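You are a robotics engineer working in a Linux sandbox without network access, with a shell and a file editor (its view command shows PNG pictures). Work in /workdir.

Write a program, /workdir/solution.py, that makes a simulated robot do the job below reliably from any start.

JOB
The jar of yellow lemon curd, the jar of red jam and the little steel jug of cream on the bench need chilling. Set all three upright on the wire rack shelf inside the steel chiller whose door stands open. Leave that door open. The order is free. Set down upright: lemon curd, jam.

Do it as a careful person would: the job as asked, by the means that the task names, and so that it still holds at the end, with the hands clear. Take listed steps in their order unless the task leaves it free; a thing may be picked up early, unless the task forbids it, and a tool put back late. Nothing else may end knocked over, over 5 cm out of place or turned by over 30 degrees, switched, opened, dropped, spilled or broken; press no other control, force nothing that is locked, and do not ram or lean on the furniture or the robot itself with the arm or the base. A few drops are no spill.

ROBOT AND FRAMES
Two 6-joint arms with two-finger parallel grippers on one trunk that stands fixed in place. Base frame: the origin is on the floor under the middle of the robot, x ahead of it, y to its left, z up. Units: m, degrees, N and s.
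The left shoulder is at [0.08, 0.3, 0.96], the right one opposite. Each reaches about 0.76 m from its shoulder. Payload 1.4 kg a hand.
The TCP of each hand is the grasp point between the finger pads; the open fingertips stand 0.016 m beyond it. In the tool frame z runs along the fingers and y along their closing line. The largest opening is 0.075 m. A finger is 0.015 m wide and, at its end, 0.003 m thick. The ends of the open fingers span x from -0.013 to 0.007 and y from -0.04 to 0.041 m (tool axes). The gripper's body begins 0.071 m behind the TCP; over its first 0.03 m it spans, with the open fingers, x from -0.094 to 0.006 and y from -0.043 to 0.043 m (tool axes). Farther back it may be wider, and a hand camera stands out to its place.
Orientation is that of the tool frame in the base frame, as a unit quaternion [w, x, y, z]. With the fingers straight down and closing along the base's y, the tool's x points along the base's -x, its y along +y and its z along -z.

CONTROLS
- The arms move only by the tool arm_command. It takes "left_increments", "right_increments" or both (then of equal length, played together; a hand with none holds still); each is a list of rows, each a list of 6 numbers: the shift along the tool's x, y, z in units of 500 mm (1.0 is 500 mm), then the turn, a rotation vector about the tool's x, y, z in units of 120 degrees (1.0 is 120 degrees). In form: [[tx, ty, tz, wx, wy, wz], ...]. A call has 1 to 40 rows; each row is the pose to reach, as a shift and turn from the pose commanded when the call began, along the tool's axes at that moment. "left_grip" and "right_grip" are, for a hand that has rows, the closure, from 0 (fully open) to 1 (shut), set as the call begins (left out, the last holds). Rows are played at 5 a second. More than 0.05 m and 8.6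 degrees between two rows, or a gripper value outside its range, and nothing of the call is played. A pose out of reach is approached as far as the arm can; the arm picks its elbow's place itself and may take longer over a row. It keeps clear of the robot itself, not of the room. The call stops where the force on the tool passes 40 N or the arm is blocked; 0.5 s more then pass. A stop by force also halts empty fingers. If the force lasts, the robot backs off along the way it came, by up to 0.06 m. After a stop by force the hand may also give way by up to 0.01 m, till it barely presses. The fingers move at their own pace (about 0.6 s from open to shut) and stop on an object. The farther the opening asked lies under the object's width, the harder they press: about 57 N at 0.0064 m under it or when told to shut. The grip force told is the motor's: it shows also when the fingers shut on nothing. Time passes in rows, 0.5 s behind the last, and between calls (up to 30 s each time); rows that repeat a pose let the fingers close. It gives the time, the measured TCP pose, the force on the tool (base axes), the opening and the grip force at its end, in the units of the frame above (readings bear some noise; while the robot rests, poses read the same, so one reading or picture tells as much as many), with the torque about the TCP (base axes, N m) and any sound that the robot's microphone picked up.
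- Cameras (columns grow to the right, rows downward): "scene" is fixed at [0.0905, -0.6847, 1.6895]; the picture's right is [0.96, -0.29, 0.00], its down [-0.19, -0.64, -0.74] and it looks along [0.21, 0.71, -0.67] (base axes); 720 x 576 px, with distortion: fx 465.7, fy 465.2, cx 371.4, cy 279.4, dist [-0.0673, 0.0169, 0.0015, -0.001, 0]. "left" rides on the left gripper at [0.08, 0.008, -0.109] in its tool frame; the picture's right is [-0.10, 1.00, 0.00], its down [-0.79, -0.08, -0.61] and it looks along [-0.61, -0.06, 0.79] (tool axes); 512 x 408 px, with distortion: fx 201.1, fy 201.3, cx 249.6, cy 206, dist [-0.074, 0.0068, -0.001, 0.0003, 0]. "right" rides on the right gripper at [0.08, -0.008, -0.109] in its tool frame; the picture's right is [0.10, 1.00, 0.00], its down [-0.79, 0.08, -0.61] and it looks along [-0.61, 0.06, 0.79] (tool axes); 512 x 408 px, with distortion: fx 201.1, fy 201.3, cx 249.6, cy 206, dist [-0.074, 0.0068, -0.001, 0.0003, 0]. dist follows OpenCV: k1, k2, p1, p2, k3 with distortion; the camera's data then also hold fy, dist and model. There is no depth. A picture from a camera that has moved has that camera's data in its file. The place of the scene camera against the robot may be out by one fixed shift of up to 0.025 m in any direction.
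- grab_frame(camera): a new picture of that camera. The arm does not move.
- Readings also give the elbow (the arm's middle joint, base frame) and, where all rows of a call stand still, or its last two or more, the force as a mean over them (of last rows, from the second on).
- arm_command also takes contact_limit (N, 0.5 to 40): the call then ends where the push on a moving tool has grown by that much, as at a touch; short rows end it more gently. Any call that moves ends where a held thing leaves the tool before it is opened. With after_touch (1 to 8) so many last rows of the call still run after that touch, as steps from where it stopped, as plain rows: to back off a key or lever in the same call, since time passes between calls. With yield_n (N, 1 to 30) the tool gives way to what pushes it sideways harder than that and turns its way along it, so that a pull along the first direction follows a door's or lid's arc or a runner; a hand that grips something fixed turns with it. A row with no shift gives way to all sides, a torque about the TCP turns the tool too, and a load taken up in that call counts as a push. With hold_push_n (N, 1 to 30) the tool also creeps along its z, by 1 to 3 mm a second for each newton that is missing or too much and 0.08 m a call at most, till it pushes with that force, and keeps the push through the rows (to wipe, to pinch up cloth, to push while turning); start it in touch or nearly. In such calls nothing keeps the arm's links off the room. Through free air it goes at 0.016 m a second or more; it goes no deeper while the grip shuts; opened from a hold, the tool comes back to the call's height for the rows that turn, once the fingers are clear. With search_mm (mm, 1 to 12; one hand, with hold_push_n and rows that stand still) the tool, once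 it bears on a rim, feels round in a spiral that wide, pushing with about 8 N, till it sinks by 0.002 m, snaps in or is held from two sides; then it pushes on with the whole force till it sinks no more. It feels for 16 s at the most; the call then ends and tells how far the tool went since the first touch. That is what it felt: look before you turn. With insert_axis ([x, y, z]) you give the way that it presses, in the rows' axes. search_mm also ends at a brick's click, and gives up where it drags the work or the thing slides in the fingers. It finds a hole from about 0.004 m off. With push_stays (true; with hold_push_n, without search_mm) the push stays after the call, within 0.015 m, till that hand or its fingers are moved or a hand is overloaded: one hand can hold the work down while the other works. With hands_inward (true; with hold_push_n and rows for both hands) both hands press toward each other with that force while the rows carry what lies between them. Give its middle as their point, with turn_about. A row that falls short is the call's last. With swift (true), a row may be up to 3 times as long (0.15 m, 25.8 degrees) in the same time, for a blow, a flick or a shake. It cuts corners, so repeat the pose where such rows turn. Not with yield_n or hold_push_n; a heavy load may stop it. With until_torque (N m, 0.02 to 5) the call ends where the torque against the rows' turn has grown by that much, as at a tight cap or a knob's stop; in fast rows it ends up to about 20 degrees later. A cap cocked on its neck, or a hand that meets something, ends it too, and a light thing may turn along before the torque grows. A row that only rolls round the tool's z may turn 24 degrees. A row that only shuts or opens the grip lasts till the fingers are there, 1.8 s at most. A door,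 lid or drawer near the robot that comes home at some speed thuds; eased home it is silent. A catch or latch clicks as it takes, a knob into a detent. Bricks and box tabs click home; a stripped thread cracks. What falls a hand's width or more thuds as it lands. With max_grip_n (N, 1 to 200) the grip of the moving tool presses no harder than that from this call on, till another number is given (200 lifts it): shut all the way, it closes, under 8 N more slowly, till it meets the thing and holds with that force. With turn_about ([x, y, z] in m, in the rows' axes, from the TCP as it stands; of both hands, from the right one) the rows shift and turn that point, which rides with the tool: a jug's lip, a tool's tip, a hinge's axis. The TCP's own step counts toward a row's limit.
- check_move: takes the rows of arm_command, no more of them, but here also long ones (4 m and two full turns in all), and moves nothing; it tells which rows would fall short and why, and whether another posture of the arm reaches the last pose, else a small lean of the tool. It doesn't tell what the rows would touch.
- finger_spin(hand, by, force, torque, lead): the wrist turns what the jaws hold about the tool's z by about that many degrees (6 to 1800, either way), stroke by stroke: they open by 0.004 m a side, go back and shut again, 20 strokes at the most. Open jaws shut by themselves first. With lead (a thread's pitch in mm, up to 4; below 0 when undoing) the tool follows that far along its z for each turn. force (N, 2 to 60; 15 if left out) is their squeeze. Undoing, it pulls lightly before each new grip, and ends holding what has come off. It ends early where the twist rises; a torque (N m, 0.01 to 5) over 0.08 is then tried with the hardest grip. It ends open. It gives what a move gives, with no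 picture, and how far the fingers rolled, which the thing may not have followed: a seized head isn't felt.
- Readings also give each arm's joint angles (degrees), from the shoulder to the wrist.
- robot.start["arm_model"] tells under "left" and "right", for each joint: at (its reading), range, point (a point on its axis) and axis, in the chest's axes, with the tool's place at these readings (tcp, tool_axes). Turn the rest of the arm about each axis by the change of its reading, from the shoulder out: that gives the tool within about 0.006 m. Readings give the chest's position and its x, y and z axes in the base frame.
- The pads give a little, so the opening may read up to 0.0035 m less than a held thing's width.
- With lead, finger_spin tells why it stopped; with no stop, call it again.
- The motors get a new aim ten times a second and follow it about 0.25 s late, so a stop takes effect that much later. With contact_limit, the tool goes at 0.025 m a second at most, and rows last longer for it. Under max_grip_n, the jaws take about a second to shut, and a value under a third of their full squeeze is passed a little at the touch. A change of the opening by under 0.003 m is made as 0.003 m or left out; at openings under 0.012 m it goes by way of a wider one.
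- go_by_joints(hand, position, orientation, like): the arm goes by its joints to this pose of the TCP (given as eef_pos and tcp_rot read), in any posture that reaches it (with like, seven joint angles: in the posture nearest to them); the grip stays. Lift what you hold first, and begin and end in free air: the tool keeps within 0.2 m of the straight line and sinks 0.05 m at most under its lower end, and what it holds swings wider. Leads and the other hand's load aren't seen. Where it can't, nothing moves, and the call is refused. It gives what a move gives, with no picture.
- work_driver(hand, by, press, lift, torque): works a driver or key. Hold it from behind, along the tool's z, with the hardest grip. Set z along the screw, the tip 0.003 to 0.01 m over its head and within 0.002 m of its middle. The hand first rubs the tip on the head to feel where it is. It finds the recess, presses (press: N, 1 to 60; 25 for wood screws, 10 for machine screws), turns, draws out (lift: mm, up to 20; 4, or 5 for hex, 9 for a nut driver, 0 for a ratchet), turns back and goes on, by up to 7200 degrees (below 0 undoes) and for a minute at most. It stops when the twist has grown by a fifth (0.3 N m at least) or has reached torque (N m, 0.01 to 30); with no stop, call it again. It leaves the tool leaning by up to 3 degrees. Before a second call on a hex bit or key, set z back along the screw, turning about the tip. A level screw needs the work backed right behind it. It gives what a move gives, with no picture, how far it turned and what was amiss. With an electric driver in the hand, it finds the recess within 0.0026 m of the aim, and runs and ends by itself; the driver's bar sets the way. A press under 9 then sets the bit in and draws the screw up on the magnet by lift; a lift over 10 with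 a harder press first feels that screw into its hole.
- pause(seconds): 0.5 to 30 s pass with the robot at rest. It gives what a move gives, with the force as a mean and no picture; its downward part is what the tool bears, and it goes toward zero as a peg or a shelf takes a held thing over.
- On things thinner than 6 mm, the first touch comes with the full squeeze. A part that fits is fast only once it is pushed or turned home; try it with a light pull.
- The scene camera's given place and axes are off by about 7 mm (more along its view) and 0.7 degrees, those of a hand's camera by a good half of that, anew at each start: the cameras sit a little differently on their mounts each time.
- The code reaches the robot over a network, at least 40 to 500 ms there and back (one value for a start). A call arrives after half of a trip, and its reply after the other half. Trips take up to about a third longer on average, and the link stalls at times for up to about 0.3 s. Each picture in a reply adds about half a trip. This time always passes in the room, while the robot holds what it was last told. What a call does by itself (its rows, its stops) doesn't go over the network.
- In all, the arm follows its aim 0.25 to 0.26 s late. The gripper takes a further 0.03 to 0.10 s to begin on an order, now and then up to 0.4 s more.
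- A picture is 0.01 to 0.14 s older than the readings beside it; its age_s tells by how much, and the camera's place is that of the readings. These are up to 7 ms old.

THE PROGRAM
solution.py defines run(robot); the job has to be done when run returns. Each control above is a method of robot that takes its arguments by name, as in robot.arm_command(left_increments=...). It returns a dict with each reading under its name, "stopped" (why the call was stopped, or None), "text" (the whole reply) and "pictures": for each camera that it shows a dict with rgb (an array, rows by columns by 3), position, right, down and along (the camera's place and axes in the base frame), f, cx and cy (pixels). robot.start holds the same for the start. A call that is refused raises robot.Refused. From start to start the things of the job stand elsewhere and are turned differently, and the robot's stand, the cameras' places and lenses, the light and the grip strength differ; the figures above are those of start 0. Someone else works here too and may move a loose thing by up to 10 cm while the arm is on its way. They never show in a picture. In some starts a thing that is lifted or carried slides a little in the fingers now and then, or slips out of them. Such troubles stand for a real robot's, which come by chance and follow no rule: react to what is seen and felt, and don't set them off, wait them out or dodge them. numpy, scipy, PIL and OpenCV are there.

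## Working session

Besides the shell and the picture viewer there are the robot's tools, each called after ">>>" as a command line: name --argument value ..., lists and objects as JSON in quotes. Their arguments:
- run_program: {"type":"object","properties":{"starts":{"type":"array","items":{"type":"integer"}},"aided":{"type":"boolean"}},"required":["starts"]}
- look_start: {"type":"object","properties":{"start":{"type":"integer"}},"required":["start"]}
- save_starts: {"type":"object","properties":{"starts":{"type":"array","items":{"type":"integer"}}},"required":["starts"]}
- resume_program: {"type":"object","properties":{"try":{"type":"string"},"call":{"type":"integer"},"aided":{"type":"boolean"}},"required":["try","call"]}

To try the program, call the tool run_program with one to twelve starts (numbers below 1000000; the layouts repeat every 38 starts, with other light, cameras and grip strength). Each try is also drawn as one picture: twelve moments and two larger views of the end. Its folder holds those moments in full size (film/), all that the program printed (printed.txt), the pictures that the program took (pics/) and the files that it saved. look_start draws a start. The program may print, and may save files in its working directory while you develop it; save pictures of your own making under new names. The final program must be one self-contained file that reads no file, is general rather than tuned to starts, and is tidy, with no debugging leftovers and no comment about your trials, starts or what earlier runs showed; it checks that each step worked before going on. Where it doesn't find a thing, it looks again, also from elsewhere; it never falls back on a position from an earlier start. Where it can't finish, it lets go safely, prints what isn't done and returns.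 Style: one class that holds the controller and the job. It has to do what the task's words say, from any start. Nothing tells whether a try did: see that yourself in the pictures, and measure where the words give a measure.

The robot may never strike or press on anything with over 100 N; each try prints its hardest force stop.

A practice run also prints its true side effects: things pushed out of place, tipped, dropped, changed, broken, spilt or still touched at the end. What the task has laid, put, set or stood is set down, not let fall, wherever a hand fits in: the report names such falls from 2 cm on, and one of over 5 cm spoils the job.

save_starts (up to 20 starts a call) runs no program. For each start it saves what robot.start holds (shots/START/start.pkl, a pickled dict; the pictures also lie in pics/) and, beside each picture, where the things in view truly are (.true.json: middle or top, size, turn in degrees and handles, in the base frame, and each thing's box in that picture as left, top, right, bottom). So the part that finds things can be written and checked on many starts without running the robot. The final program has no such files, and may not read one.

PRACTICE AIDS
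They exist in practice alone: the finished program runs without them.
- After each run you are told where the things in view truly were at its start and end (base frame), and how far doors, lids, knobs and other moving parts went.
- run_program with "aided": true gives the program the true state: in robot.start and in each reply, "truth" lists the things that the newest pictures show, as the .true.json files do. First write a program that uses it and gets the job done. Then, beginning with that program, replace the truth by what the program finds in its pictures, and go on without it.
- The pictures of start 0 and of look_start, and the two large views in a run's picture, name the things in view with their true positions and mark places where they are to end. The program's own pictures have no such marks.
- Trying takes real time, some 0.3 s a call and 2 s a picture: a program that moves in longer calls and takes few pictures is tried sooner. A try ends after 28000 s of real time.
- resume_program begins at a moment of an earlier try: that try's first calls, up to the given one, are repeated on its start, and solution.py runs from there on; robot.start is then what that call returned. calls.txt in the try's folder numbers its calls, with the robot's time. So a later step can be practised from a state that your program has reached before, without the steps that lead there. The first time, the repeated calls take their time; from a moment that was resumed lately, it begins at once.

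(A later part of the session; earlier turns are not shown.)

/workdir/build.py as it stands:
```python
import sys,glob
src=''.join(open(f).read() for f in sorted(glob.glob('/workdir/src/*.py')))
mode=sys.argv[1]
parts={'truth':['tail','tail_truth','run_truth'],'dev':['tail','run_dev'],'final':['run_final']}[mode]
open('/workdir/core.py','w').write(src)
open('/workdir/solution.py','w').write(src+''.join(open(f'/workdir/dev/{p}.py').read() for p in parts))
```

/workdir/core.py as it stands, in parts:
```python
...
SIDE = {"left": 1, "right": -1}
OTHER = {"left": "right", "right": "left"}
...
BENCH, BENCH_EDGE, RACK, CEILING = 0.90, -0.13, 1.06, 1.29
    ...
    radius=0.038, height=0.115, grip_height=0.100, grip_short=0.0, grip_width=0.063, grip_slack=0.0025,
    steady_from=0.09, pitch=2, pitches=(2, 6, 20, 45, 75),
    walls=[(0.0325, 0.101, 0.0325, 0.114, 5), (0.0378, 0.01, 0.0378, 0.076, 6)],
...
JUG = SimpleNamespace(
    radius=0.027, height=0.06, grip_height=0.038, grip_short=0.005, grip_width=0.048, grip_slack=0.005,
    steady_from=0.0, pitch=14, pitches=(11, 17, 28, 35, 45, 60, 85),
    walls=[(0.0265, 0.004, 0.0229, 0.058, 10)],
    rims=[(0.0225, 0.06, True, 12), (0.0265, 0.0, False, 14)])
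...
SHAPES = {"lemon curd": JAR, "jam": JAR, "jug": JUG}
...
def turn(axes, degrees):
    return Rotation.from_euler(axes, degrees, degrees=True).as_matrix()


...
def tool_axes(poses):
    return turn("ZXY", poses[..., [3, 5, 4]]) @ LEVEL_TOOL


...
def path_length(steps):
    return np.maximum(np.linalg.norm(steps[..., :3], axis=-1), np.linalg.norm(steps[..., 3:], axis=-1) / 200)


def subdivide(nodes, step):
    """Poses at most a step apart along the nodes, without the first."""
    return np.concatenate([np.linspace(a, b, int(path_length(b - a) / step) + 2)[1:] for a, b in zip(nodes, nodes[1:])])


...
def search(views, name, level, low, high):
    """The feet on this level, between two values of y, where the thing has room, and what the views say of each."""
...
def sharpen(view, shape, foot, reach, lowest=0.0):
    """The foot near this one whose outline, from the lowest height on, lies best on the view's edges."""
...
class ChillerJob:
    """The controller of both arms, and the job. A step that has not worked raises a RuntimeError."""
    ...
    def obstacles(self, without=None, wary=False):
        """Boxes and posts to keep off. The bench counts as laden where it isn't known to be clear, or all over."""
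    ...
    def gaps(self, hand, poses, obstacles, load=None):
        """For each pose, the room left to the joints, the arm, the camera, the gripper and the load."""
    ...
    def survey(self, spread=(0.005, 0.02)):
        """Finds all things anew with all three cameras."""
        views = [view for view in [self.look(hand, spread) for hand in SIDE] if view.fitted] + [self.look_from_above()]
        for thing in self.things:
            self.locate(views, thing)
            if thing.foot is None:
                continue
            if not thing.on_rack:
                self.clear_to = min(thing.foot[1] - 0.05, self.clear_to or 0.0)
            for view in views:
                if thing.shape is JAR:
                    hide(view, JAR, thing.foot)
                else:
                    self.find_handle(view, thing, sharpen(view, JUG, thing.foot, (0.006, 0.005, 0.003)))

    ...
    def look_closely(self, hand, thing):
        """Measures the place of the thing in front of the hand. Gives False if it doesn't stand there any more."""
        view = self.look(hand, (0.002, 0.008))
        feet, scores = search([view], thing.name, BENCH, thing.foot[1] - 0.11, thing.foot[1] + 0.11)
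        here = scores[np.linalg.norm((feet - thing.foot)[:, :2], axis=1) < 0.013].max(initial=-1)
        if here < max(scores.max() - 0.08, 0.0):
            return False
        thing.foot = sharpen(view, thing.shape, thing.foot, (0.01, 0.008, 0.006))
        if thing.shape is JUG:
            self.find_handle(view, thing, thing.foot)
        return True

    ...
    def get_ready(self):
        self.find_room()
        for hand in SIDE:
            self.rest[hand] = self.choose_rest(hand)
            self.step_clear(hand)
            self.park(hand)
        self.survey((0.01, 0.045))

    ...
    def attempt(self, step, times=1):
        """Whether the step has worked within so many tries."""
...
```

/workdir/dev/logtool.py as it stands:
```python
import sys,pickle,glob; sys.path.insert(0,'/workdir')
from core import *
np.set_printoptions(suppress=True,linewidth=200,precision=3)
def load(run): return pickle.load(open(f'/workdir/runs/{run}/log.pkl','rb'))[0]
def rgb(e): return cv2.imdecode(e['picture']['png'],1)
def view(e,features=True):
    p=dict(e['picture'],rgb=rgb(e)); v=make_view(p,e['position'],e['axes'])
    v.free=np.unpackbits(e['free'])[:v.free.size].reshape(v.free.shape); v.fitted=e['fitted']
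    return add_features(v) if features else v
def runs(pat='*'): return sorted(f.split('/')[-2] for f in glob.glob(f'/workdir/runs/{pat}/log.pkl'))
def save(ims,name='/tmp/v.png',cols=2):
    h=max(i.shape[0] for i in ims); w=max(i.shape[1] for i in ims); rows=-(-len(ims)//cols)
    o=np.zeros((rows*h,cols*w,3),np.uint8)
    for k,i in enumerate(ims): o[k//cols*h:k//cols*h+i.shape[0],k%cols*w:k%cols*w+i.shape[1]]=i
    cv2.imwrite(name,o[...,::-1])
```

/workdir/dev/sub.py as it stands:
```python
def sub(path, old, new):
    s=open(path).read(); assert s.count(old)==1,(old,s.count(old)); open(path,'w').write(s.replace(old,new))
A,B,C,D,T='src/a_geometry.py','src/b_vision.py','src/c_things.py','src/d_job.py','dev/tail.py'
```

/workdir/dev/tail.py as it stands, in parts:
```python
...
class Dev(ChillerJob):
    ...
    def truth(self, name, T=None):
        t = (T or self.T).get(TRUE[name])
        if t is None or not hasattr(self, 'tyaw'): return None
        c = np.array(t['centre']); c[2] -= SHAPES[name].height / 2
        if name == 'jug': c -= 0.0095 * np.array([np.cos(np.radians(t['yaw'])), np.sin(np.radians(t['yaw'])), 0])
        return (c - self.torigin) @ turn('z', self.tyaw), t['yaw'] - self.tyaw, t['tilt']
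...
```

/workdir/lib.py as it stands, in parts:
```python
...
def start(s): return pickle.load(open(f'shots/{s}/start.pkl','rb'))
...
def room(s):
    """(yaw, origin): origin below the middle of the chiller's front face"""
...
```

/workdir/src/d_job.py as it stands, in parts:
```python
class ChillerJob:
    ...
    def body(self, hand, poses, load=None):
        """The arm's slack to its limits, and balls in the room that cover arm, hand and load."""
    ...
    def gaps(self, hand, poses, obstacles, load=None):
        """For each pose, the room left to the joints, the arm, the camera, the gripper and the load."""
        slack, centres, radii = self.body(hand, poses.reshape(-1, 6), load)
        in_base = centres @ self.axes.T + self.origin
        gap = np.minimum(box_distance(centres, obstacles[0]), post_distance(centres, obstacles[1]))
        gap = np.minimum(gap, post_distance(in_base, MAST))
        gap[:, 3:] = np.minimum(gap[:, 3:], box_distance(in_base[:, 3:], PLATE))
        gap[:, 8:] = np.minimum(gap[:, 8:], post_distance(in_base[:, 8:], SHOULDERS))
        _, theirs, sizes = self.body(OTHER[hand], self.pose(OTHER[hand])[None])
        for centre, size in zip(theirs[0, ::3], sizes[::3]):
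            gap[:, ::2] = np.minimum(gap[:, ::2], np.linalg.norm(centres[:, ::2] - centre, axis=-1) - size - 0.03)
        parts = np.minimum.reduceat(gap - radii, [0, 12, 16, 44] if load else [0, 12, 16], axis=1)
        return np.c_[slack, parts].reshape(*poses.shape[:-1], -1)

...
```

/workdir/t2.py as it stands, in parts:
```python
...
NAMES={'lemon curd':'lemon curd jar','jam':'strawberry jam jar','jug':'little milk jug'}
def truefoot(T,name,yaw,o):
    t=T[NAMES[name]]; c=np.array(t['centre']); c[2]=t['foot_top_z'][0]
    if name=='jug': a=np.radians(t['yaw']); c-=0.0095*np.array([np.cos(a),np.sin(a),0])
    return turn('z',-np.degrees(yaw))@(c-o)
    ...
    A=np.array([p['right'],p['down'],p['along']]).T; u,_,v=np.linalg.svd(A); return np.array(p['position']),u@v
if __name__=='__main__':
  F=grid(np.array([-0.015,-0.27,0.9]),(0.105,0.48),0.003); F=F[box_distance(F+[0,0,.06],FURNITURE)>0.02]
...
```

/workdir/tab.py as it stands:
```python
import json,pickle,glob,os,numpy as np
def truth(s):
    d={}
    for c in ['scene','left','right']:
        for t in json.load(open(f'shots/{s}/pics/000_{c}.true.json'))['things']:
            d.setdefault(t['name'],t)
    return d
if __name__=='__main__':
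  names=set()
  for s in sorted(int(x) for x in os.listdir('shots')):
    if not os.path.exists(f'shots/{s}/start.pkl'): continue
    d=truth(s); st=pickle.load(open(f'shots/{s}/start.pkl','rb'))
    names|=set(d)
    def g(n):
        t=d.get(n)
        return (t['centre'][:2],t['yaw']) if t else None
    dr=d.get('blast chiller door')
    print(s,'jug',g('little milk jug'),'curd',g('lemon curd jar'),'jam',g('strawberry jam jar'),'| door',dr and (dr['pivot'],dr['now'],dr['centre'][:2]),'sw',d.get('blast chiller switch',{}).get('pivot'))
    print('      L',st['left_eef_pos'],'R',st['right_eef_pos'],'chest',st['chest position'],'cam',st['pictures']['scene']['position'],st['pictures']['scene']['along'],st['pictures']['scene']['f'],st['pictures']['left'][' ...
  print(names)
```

View /tmp/v.png

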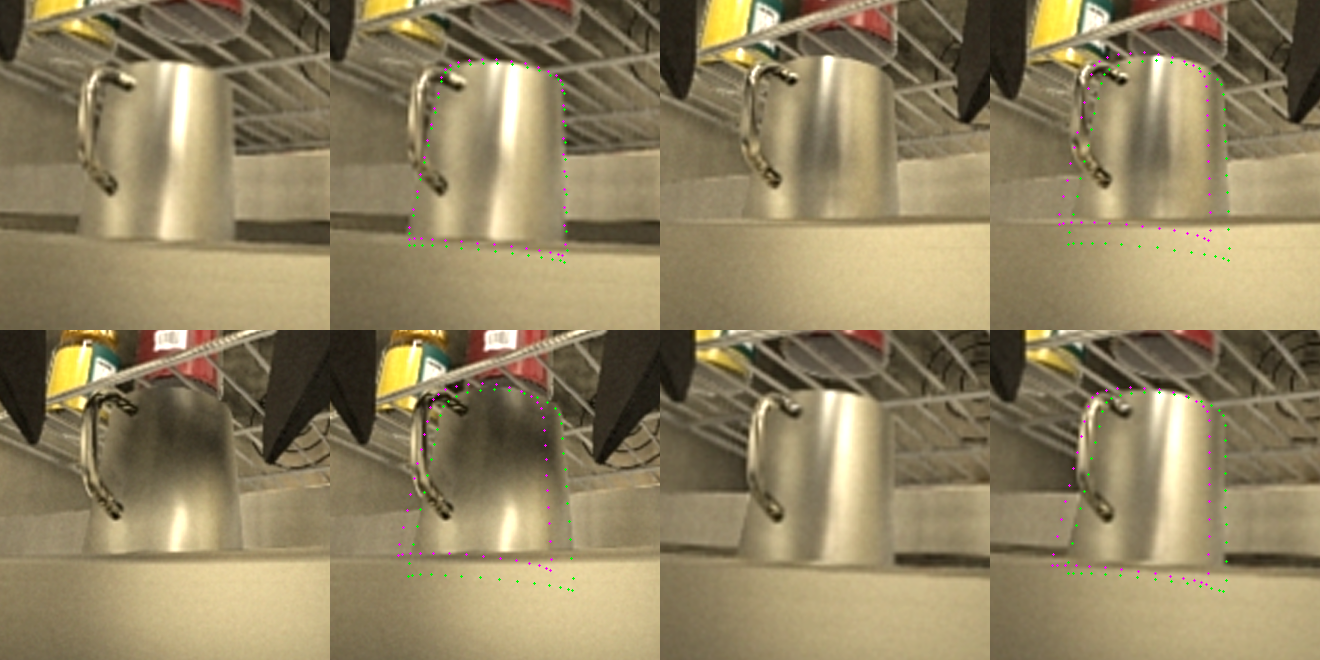

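```bash
cd /workdir && cat > dev/ev4.py <<'E'
from logtool import *
name=sys.argv[1]; sh=SHAPES[name]; rng=np.random.default_rng(0); R={}
for r in runs(sys.argv[2] if len(sys.argv)>2 else '*'):
    try: L=load(r)
    except Exception: continue
    for i,e in enumerate(L):
        if not isinstance(e,dict) or e.get('stage')!='approach' or name not in e['fresh'] or not e['fitted'] or e['truth'][name] is None: continue
        t=e['truth'][name][0]; h=e['camera']
        if np.linalg.norm(e['poses'][h][:2]-t[:2])>0.11 or t[2]>1: continue
        b=e['belief'][name][0]
        if b is None or np.linalg.norm(b-t)>0.02 or abs((t-e['poses'][h][:3])@tool_axes(e['poses'][h])[:,1])>0.02: continue
        v=view(e); feet,sc=search([v],name,BENCH,t[1]-.11,t[1]+.11); here=sc[np.linalg.norm((feet-t)[:,:2],axis=1)<.013].max()
        out=f'{r} {i} here {here:.2f} max {sc.max():.2f}'
        for reach in ((0.01,0.008,0.006),(0.005,0.004,0.003)):
            E=np.array([sharpen(v,sh,t+rng.normal(size=3)*[.002,.002,.001],reach)-t for _ in range(2)]); R.setdefault(reach,[]).extend(E); out+=f' {(E[np.argmax(np.abs(E).max(1))]*1e3).round()}'
        if here<0.1 or sc.max()>here+0.03 or np.abs(R[(0.01,0.008,0.006)][-2:]).max()>0.005: print(out)
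for k,E in R.items(): E=np.array(E)*1e3; print(k,len(E),'mean',E.mean(0),'sd',E.std(0),'max',np.abs(E).max(0))
E
cd dev && python ev4.py jug
```

```text
022_start1 32 here 0.32 max 0.32 [-7.  1. -3.] [-2.  1. -1.]
022_start4 40 here 0.04 max 0.04 [3. 1. 3.] [ 0. -1.  1.]
022_start4 41 here -0.00 max 0.03 [-4. -1.  3.] [-4. -1.  2.]
028_start4 23 here 0.04 max 0.04 [-7. -2. -1.] [-4.  0.  0.]
028_start4 24 here -0.02 max 0.01 [-3.  1.  6.] [-6. -0. -1.]
028_start4 31 here 0.15 max 0.15 [-1.  6.  2.] [-2.  5.  2.]
028_start4 32 here 0.09 max 0.09 [3. 1. 4.] [-2. -1.  0.]
028_start4 33 here 0.03 max 0.03 [4. 2. 5.] [1. 1. 2.]
(0.01, 0.008, 0.006) 36 mean [-0.733  1.343  1.154] sd [2.612 1.544 2.027] max [7.196 6.233 5.747]
(0.005, 0.004, 0.003) 36 mean [-0.912  0.801  0.513] sd [1.624 1.277 0.957] max [5.769 5.393 2.403]
```

```bash
cd /workdir && python - <<'E'
from dev.sub import *
sub(A,"steady_from=0.09, pitch=2,","steady_from=0.09, doubt=(0.01, 0.008, 0.006), pitch=2,")
sub(A,"steady_from=0.0, pitch=14,","steady_from=0.0, doubt=(0.005, 0.004, 0.003), pitch=14,")
sub(D,"sharpen(view, thing.shape, thing.foot, (0.01, 0.008, 0.006))","sharpen(view, thing.shape, thing.foot, thing.shape.doubt)")
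sub(D,"sharpen(view, JUG, thing.foot, (0.006, 0.005, 0.003))","sharpen(view, JUG, thing.foot, JUG.doubt)")
sub(D,"if here < max(scores.max() - 0.08, 0.0):","if here < max(scores.max() - 0.08, -0.05):")
E
python build.py dev; cat > dev/planall.py <<'E'
import sys,time,pickle,copy; sys.path.insert(0,'/workdir')
from core import *
import lib
from t2 import truefoot,NAMES
np.set_printoptions(suppress=True,linewidth=200,precision=3)
class Ideal(ChillerJob):
    def calibrate(self,h): return None
    def pose(self,h): return self.P[h].copy()
    def follow(self,h,n,*a): self.P[h]=np.array(n[-1]); self.low=min(self.low,0)
    def settle(self,h,g,*a): self.P[h]=np.array(g)
    def send(self,h,p,l): self.P[h]=np.array(p[-1])
    def grip(self,h,c): pass
    def opening(self,h): return self.now.shape.grip_width
    def find_room(self): pass
    def survey(self,*a):
        self.clear_to=min([t.foot[1]-.05 for t in self.things if not t.on_rack]+[self.clear_to or 0])
    def look(self,*a): pass
    def locate(self,v,t): t.seen=True
    def look_closely(self,h,t): return True
    def measure_sag(self,h): return 0.002
    def route(self,h,goal,wary=False):
        if self.problems is not None: self.problems.append(copy.deepcopy((self.s,h,goal,wary,self.P,self.things,self.held and self.held.name,self.clear_to,self.axes,self.origin)))
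        r=super().route(h,goal,wary) if self.real else [goal]
        if self.real:
            g=self.gaps(h,subdivide([self.P[h],*r],.005),self.obstacles(self.held),self.held); self.worst.append((g.min(),g.min(0).argmin(),min(g[0].min(),g[-1].min())))
        return r
    def pick(self,h,t,grip):
        self.now=t; self.g=self.gaps(h,grip[None],self.obstacles(t)).min(); super().pick(h,t,grip)
    def put(self,h,target):
        t=self.held; m=self.move; g2=self.gaps(h,target[None],self.obstacles(t)).min()
        self.out+=f' | {t.name[:3]} {h[0]} {m.risk:.2f} h{m.grip[3]:.0f} p{m.grip[4]:.0f} g{self.g*1e3:.0f} {"" if target[2]>RACK else "RELAY"}y{target[1]:.2f} h{target[3]:.0f} g{g2*1e3:.0f}'
        super().put(h,target)
    def plan(self,first=None): self.move=super().plan(first); return self.move
def setup(s,real=True,problems=None):
    st=lib.start(s); j=Ideal(SimpleNamespace(start=st,Refused=KeyError)); yaw,o=lib.room(s); j.axes=turn('z',np.degrees(yaw)); j.origin=o
    j.P={h:ChillerJob.pose(j,h) for h in SIDE}; j.s=s; j.low=0; j.real=real; j.problems=problems; j.worst=[]; j.out=f'{s:2d}'
    T=lib.truth(s); j.truth={t.name:(truefoot(T,t.name,yaw,o),T[NAMES[t.name]]['yaw']-np.degrees(yaw)) for t in j.things}
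    return j
def play(j):
    j.get_ready_survey=j.survey; j.survey=lambda *a:None; j.get_ready(); del j.survey
    for t in j.things: t.foot,t.handle=j.truth[t.name]
    j.survey()
    for _ in range(7):
        if j.finished: break
        j.attempt(j.advance)
if __name__=='__main__':
  real=sys.argv[1]=='real'; problems=[]
  for s in [int(a) for a in sys.argv[2:]] or lib.STARTS:
    t0=time.time(); j=setup(s,real,problems); play(j)
    print(j.out,'' if j.finished else 'UNFINISHED',*([f'routes {min(j.worst)[0]*1e3:.0f}/{min(j.worst)[1]}/{min(j.worst)[2]*1e3:.0f}'] if real else []),f'{time.time()-t0:.0f}s',flush=True)
  if len(sys.argv)==2: pickle.dump(problems,open('/tmp/problems.pkl','wb'))
E
time python dev/planall.py quick
```

```text
 0 | jam l 0.04 h0 p6 g22 y0.13 h0 g31 | lem r 0.10 h42 p6 g28 y0.00 h15 g19 | jug r 0.05 h36 p17 g25 y-0.12 h0 g31  1s
 1 | lem l 0.00 h0 p2 g43 y-0.12 h0 g31 | jam l 0.04 h0 p6 g21 y0.13 h0 g31 | jug l 0.00 h18 p11 g32 y0.00 h0 g32  1s
 2 | lem l 0.02 h0 p6 g38 y0.00 h-9 g33 | jam l 0.01 h-12 p2 g32 y0.13 h0 g31 | jug l 0.00 h0 p11 g32 y-0.12 h0 g31  1s
 3 | lem l 0.00 h0 p2 g51 y-0.12 h0 g31 | jam l 0.03 h0 p6 g21 y0.13 h0 g31 | jug l 0.00 h0 p11 g32 y0.00 h0 g32  1s
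 4 | jam l 0.13 h-24 p2 g27 y0.00 h-18 g33 | lem l 0.09 h-24 p6 g25 y0.13 h0 g31 | jug r 0.10 h36 p11 g25 y-0.12 h0 g31  1s
 5 | jam l 0.12 h-24 p6 g34 y0.00 h-18 g33 | lem l 0.06 h-30 p6 g24 y0.13 h0 g31 | jug l 0.35 h-72 p45 g29 RELAYy-0.04 h30 g29 | jug l 0.36 h24 p35 g30 RELAYy-0.24 h-30 g23 | jug l 0.07 h-36 p17 g21 y-0.13 h6 g26  7s
Trouble: the jug's handle is in the way.
Trouble: the jug's handle is in the way.
Trouble: the jug's handle is in the way.
Trouble: the jug's handle is in the way.
Trouble: the jug's handle is in the way.
 6 | lem l 0.00 h0 p2 g40 y-0.12 h0 g31 | jam l 0.19 h-36 p6 g19 y0.13 h0 g31 UNFINISHED 25s
 7 | jam l 0.00 h0 p6 g35 y-0.12 h0 g31 | lem l 0.01 h6 p6 g25 y0.13 h0 g31 | jug l 0.06 h36 p17 g28 y0.00 h0 g32  1s
 8 | jam l 0.01 h-36 p6 g33 y0.13 h0 g31 | lem r 0.10 h36 p6 g37 y0.00 h15 g19 | jug r 0.25 h48 p17 g21 y-0.12 h0 g31  1s
 9 | jam l 0.00 h0 p6 g34 y-0.12 h0 g31 | lem l 0.01 h0 p6 g26 y0.13 h0 g31 | jug l 0.01 h30 p17 g31 y0.00 h0 g32  1s
10 | lem l 0.01 h0 p6 g33 y0.13 h0 g31 | jam l 0.01 h-30 p2 g45 y-0.12 h0 g31 | jug l 0.00 h-12 p11 g32 y0.00 h0 g32  1s
11 | jam l 0.00 h0 p2 g48 y-0.12 h0 g31 | lem l 0.02 h6 p6 g22 y0.13 h0 g31 | jug l 0.12 h-42 p17 g22 y0.00 h0 g32  1s
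12 | jam l 0.00 h0 p6 g36 y-0.12 h0 g31 | lem l 0.01 h6 p6 g26 y0.13 h0 g31 | jug l 0.24 h42 p17 g19 y0.00 h0 g32  1s
13 | lem l 0.07 h-30 p6 g26 y0.13 h0 g31 | jug r 0.02 h42 p17 g25 y-0.12 h0 g31 | jam r 6.99 h6 p2 g-17 y0.00 h15 g19  3s
14 | lem l 0.01 h0 p6 g41 y0.13 h0 g31 | jam l 0.00 h0 p2 g41 y-0.12 h0 g31 | jug l 0.35 h-30 p17 g15 y0.00 h0 g32  5s
15 | lem l 0.02 h0 p6 g30 y0.00 h-9 g33 | jam r 0.01 h6 p6 g60 y-0.12 h3 g29 | jug l 0.00 h-18 p11 g32 y0.12 h3 g29  1s
16 | lem l 0.01 h0 p2 g38 y0.13 h0 g31 | jam l 0.00 h0 p2 g39 y-0.12 h0 g31 | jug l 0.03 h-42 p17 g25 y0.00 h0 g32  1s
17 | lem l 0.02 h6 p6 g23 y-0.12 h0 g31 | jam l 0.09 h0 p6 g17 y0.13 h0 g31 | jug l 0.00 h0 p17 g31 y0.00 h0 g32  1s
18 | lem l 0.01 h0 p6 g38 y0.13 h0 g31 | jam l 0.00 h0 p2 g52 y-0.12 h0 g31 | jug l 0.01 h-36 p17 g31 y0.00 h0 g32  1s
19 | lem l 0.01 h0 p2 g52 y0.13 h0 g31 | jam l 0.00 h0 p2 g58 y-0.12 h0 g31 | jug l 0.08 h-48 p17 g27 y0.00 h0 g32  1s
20 | lem l 0.02 h0 p6 g37 y0.00 h-9 g33 | jam r 0.07 h0 p6 g18 y-0.12 h3 g29 | jug r 0.25 h0 p11 g32 RELAYy-0.12 h0 g32 | jug r 0.26 h0 p28 g30 RELAYy0.04 h24 g30 | jug l 0.00 h18 p11 g32 y0.12 h3 g29  16s
21 | lem l 0.01 h12 p6 g59 y0.13 h0 g31 | jam l 0.11 h6 p6 g18 y-0.12 h0 g31 | jug l 0.25 h-6 p60 g28 RELAYy0.00 h-6 g28 | jug l 0.00 h0 p17 g31 y0.00 h0 g32  4s
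22 | lem l 0.02 h0 p2 g60 y0.00 h-9 g33 | jam l 0.01 h-30 p6 g27 y0.13 h0 g31 | jug r 0.02 h12 p17 g29 y-0.13 h3 g26  1s
23 | lem l 0.00 h0 p2 g59 y-0.12 h0 g31 | jam l 0.01 h-18 p2 g55 y0.13 h0 g31 | jug l 0.01 h18 p17 g31 y0.00 h0 g32  1s
24 | jam l 0.01 h-30 p6 g41 y0.13 h0 g31 | lem l 0.02 h-6 p6 g23 y-0.12 h0 g31 | jug l 0.01 h-36 p17 g31 y0.00 h0 g32  1s
25 | lem l 0.00 h0 p2 g67 y-0.12 h0 g31 | jug l 0.00 h-12 p17 g28 y0.00 h0 g32 | jam r 0.26 h0 p20 g29 RELAYy-0.24 h0 g66 | jam r 0.26 h0 p20 g66 RELAYy-0.08 h24 g55 | jam r 0.28 h24 p6 g29 RELAYy0.00 h42 g25 | jam l 0.01 h6 p6 g60 y0.13 h0 g31 UNFINISHED 15s
26 | jam l 0.00 h0 p2 g60 y-0.12 h0 g31 | lem l 0.04 h-6 p6 g23 y0.00 h-9 g33 | jug l 0.06 h18 p17 g19 y0.12 h3 g29  1s
27 | lem l 0.00 h0 p2 g40 y-0.12 h0 g31 | jam l 0.28 h-54 p20 g31 RELAYy-0.24 h-24 g51 | jam l 0.01 h0 p2 g53 y0.13 h0 g31 | jug r 0.97 h-24 p28 g10 RELAYy-0.16 h12 g30 | jug r 0.32 h-12 p45 g29 RELAYy-0.04 h30 g29 | jug l 0.01 h24 p11 g32 y0.00 h0 g32 UNFINISHED 18s
28 | lem l 0.00 h0 p2 g66 y-0.12 h0 g31 | jam l 0.01 h-18 p6 g29 y0.13 h0 g31 | jug l 0.00 h0 p17 g30 y0.00 h0 g32  1s
29 | lem l 0.02 h0 p2 g33 y0.00 h-9 g33 | jam r 0.04 h0 p6 g21 y-0.12 h3 g29 | jug l 0.00 h-18 p11 g32 y0.12 h3 g29  1s
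30 | lem l 0.01 h6 p6 g28 y-0.12 h0 g31 | jug l 0.13 h-24 p17 g20 y0.00 h0 g32 | jam r 0.26 h0 p20 g46 RELAYy-0.20 h0 g64 | jam r 0.27 h0 p2 g53 RELAYy-0.08 h12 g29 | jam r 0.27 h18 p20 g56 RELAYy0.00 h36 g50 | jam l 0.01 h24 p2 g26 y0.13 h0 g31 UNFINISHED 15s
31 | jam l 0.00 h0 p6 g33 y-0.12 h0 g31 | lem l 0.02 h6 p6 g23 y0.13 h0 g31 | jug l 0.00 h6 p11 g32 y0.00 h0 g32  1s
32 | lem l 0.01 h0 p2 g66 y0.13 h0 g31 | jam l 0.00 h0 p2 g60 y-0.12 h0 g31 | jug l 0.55 h30 p17 g11 y0.00 h0 g32  4s
33 | lem l 0.00 h0 p2 g40 y-0.12 h0 g31 | jam l 0.01 h0 p2 g38 y0.13 h0 g31 | jug l 3.79 h6 p28 g-9 RELAYy0.08 h0 g30 | jug l 0.00 h0 p11 g32 y0.00 h0 g32  6s
35 | lem l 0.02 h0 p6 g24 y-0.12 h0 g31 | jug l 0.43 h-54 p17 g16 y0.00 h0 g32 | jam r 0.27 h0 p20 g22 RELAYy-0.08 h0 g79 | jam r 0.26 h0 p6 g60 RELAYy0.04 h18 g34 | jam r 0.53 h18 p6 g34 RELAYy0.08 h30 g19 | jam l 0.01 h0 p6 g42 y0.13 h0 g31 UNFINISHED 23s
36 | jam l 0.02 h0 p2 g49 y0.00 h-9 g33 | lem l 0.01 h-12 p6 g39 y0.13 h0 g31 | jug l 0.01 h-18 p11 g32 y-0.12 h0 g31  1s
37 | lem l 0.00 h0 p6 g34 y-0.12 h0 g31 | jam l 0.01 h-18 p2 g38 y0.13 h0 g31 | jug l 1.49 h-36 p35 g4 RELAYy0.00 h0 g30 | jug l 0.01 h-30 p11 g32 y0.00 h0 g32  6s
real	2m43.301s
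user	2m38.563s
sys	0m4.779s
```

```bash
cd /workdir && python - <<'E'
from dev.sub import *
sub(D,'''        _, theirs, sizes = self.body(OTHER[hand], self.pose(OTHER[hand])[None])
''','''        other = OTHER[hand]  # if it is at work, it will be parked before this arm moves
        _, theirs, sizes = self.body(other, (self.rest[other] if other == self.busy else self.pose(other))[None])
''')
E
python build.py dev; python - <<'E'
import sys; sys.path.insert(0,'dev')
from planall import *
for s in (6,13,33,37,27,32,14,35,21,5,12,17):
    j=setup(s); sh=[((np.array([.06,.3*SIDE[h],0])-j.origin)@j.axes)[:2].round(2) for h in SIDE]
    print(s,'yaw',round(np.degrees(lib.room(s)[0])),*sh,{k:(v[0][:2].round(3).tolist(),round((v[1]+180)%360-180)) for k,v in j.truth.items()})
E
python dev/planall.py quick 5 20 25 27 30 35; ls shots/6 shots/6/pics
```

```text
6 yaw 0 [-0.42  0.06] [-0.42 -0.54] {'lemon curd': ([-0.067, -0.168], 135), 'jam': ([-0.063, -0.467], 165), 'jug': ([0.016, -0.303], 99)}
13 yaw 0 [-0.37  0.11] [-0.37 -0.49] {'lemon curd': ([-0.07, 0.021], -30), 'jam': ([0.059, -0.291], 54), 'jug': ([-0.075, -0.148], 37)}
33 yaw 0 [-0.52 -0.14] [-0.52 -0.74] {'lemon curd': ([-0.067, -0.187], 63), 'jam': ([-0.065, -0.441], 9), 'jug': ([0.013, -0.286], 11)}
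37 yaw 0 [-0.47  0.01] [-0.47 -0.59] {'lemon curd': ([-0.052, -0.23], 37), 'jam': ([-0.073, -0.463], -164), 'jug': ([-0.022, -0.348], 97)}
27 yaw 0 [-0.42  0.06] [-0.42 -0.54] {'lemon curd': ([-0.067, -0.243], -106), 'jam': ([-0.064, -0.506], -168), 'jug': ([-0.027, -0.39], -86)}
32 yaw 0 [-0.52 -0.14] [-0.52 -0.74] {'lemon curd': ([-0.094, 0.064], -177), 'jam': ([-0.099, -0.262], 91), 'jug': ([-0.039, -0.114], -109)}
14 yaw 0 [-0.52 -0.04] [-0.52 -0.64] {'lemon curd': ([-0.059, -0.122], 109), 'jam': ([-0.068, -0.47], -25), 'jug': ([-0.045, -0.356], -86)}
35 yaw 0 [-0.52  0.11] [-0.52 -0.49] {'lemon curd': ([-0.04, -0.231], 111), 'jam': ([-0.03, -0.551], -4), 'jug': ([-0.089, -0.456], 83)}
21 yaw 45 [-0.33 -0.27] [-0.75 -0.69] {'lemon curd': ([-0.079, 0.027], 161), 'jam': ([-0.033, -0.334], -157), 'jug': ([-0.088, -0.22], 16)}
5 yaw 0 [-0.37  0.11] [-0.37 -0.49] {'lemon curd': ([-0.062, 0.026], 115), 'jam': ([-0.066, -0.252], -2), 'jug': ([-0.079, -0.123], -89)}
12 yaw 0 [-0.52 -0.14] [-0.52 -0.74] {'lemon curd': ([-0.042, -0.03], -18), 'jam': ([-0.054, -0.317], 114), 'jug': ([-0.058, -0.159], 96)}
17 yaw 0 [-0.42 -0.14] [-0.42 -0.74] {'lemon curd': ([-0.039, -0.246], -146), 'jam': ([-0.031, -0.475], -126), 'jug': ([-0.047, -0.355], -17)}
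 5 | jam l 0.12 h-24 p6 g34 y0.00 h-18 g33 | lem l 0.06 h-30 p6 g24 y0.13 h0 g31 | jug l 0.35 h-72 p45 g29 RELAYy-0.04 h30 g29 | jug r 0.02 h42 p11 g26 y-0.12 h0 g31  5s
20 | lem l 0.02 h0 p6 g37 y0.00 h-9 g33 | jam r 0.07 h0 p6 g18 y-0.12 h3 g29 | jug l 0.00 h-12 p17 g31 y0.12 h3 g29  1s
25 | lem l 0.00 h0 p2 g67 y-0.12 h0 g31 | jug l 0.00 h-12 p17 g28 y0.00 h0 g32 | jam r 0.26 h0 p20 g29 RELAYy-0.24 h0 g66 | jam l 0.01 h0 p2 g53 y0.13 h0 g31  7s
27 | lem l 0.01 h0 p2 g40 y0.13 h0 g31 | jam r 0.01 h-18 p6 g42 y-0.12 h3 g28 | jug r 0.97 h-24 p28 g10 RELAYy-0.24 h12 g30 | jug l 0.01 h-24 p11 g32 y0.00 h0 g32  8s
30 | lem l 0.01 h6 p6 g28 y0.13 h0 g31 | jam r 0.01 h-18 p6 g33 y-0.12 h3 g28 | jug l 0.13 h-24 p17 g20 y0.00 h0 g32  1s
35 | lem l 0.02 h0 p6 g24 y-0.12 h0 g31 | jug l 0.43 h-54 p17 g16 y0.00 h0 g32 | jam r 0.27 h0 p20 g22 RELAYy-0.08 h0 g79 | jam l 0.01 h0 p2 g53 y0.13 h0 g31  12s
shots/6:
pics
start.pkl

shots/6/pics:
000_left.json
000_left.png
000_left.true.json
000_right.json
000_right.png
000_right.true.json
000_scene.json
000_scene.png
000_scene.true.json
```

```bash
cd /workdir && python - <<'E'
import sys; sys.path.insert(0,'dev')
from logtool import *
from PIL import Image
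ims=[]
for s in (6,13,33,37):
    for c in ('scene',):
        ims.append(np.array(Image.open(f'shots/{s}/pics/000_{c}.png').convert('RGB')))
save(ims)
E
```

```text
(no output)
```

View /tmp/v.png

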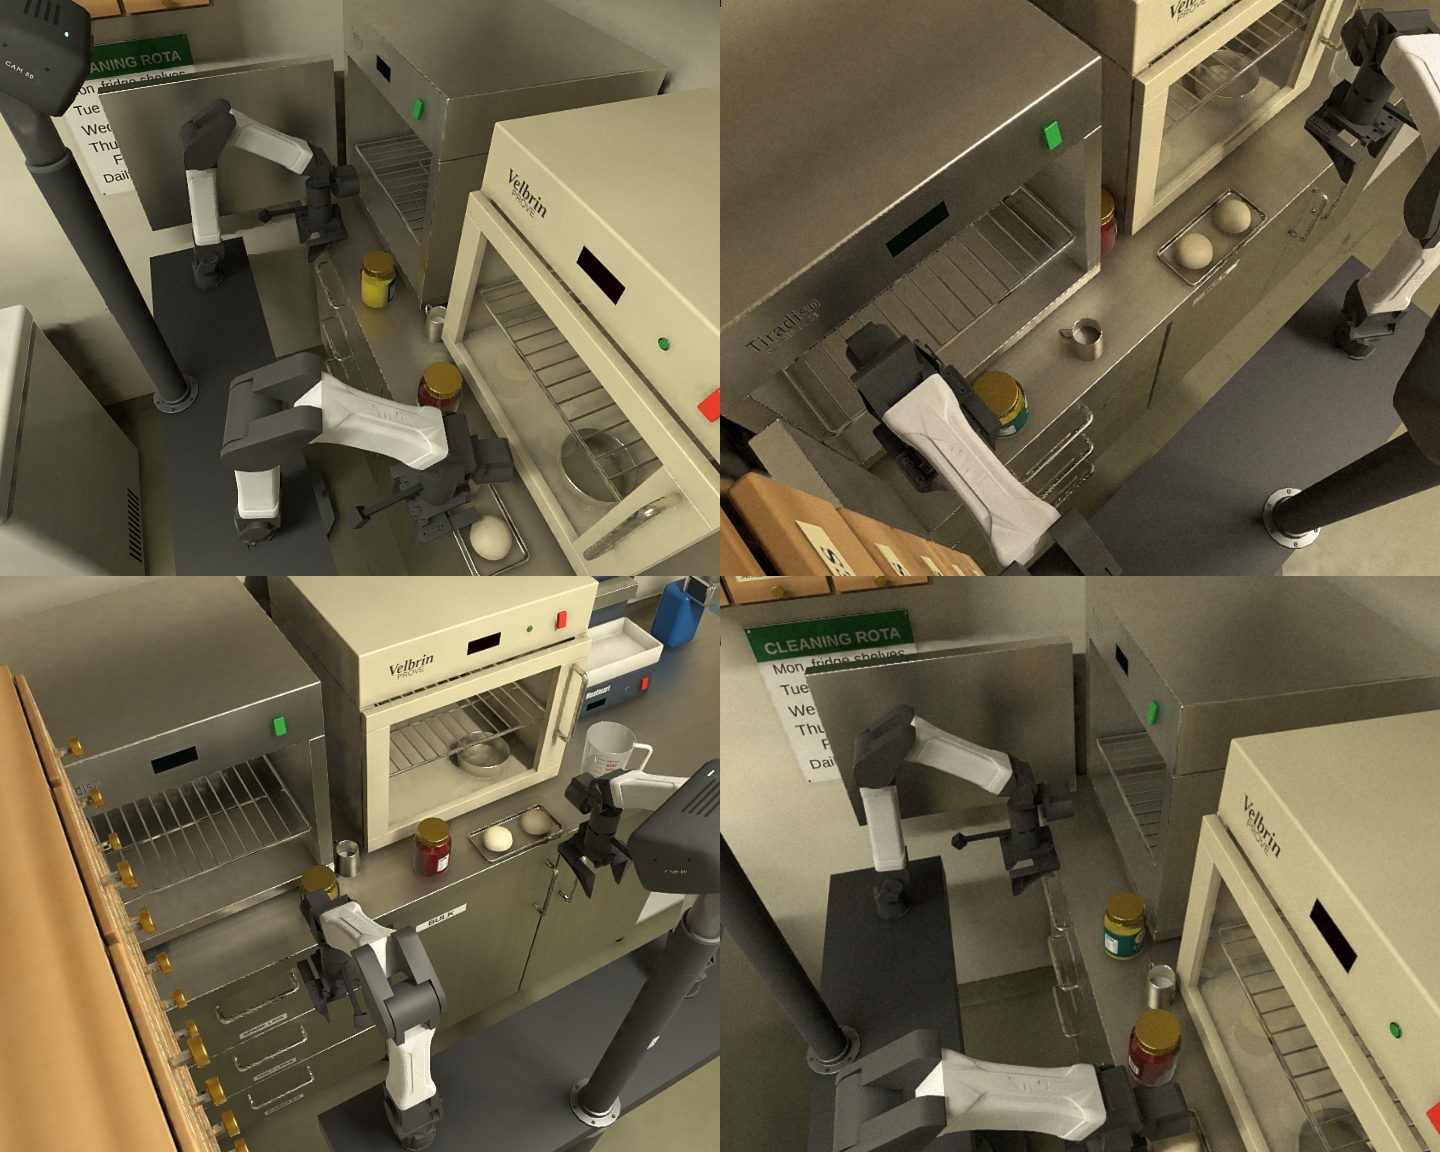

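```bash
cd /workdir
cat > dev/routes.py <<'E'
from planall import *
P=pickle.load(open('/tmp/problems.pkl','rb')); a,step=int(sys.argv[1]),int(sys.argv[2])
j=setup(1); R=[]; t0=time.time()
for k,(s,h,goal,wary,poses,things,held,clear,axes,origin) in list(enumerate(P))[a::step]:
    j.P,j.things,j.clear_to,j.axes,j.origin=poses,things,clear,axes,origin; j.busy=h; j.held=next((t for t in things if t.name==held),None); j.worst=[]
    try: r=j.route(h,goal,wary)
    except RuntimeError: print(k,s,h,held,'no way'); continue
    g,part,ends=j.worst[-1]; L=path_length(np.diff([poses[h],*r],axis=0)).sum()/max(path_length(goal-poses[h]),.1)
    R.append((g,min(ends,.03)-g,L,bool(held)))
    if min(ends,.03)-g>0.012: print(k,s,h,held,f'gap {g*1e3:.0f} part {part} ends {ends*1e3:.0f}')
R=np.array(R)
for held in (0,1):
    r=R[R[:,3]==held]; print('held',held,len(r),'gap pct',np.percentile(r[:,0]*1e3,[0,5,25,50]).round(),'loss',np.percentile(r[:,1]*1e3,[50,75,95,100]).round(),'len',np.percentile(r[:,2],[50,95]).round(2))
print((time.time()-t0)/len(R),'s each')
E
cd dev; (python routes.py 0 4 > /tmp/r0.txt &  python routes.py 1 4 > /tmp/r1.txt; wait); cat /tmp/r0.txt /tmp/r1.txt
```

```text
Traceback (most recent call last):
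  File "/workdir/dev/routes.py", line 3, in <module>
    j=setup(1); R=[]; t0=time.time()
  File "/workdir/dev/planall.py", line 35, in setup
    st=lib.start(s); j=Ideal(SimpleNamespace(start=st,Refused=KeyError)); yaw,o=lib.room(s); j.axes=turn('z',np.degrees(yaw)); j.origin=o
  File "/workdir/lib.py", line 7, in start
    def start(s): return pickle.load(open(f'shots/{s}/start.pkl','rb'))
                                     ~~~~^^^^^^^^^^^^^^^^^^^^^^^^^^^^^
FileNotFoundError: [Errno 2] No such file or directory: 'shots/1/start.pkl'
Traceback (most recent call last):
  File "/workdir/dev/routes.py", line 3, in <module>
    j=setup(1); R=[]; t0=time.time()
  File "/workdir/dev/planall.py", line 35, in setup
    st=lib.start(s); j=Ideal(SimpleNamespace(start=st,Refused=KeyError)); yaw,o=lib.room(s); j.axes=turn('z',np.degrees(yaw)); j.origin=o
  File "/workdir/lib.py", line 7, in start
    def start(s): return pickle.load(open(f'shots/{s}/start.pkl','rb'))
                                     ~~~~^^^^^^^^^^^^^^^^^^^^^^^^^^^^^
FileNotFoundError: [Errno 2] No such file or directory: 'shots/1/start.pkl'
```

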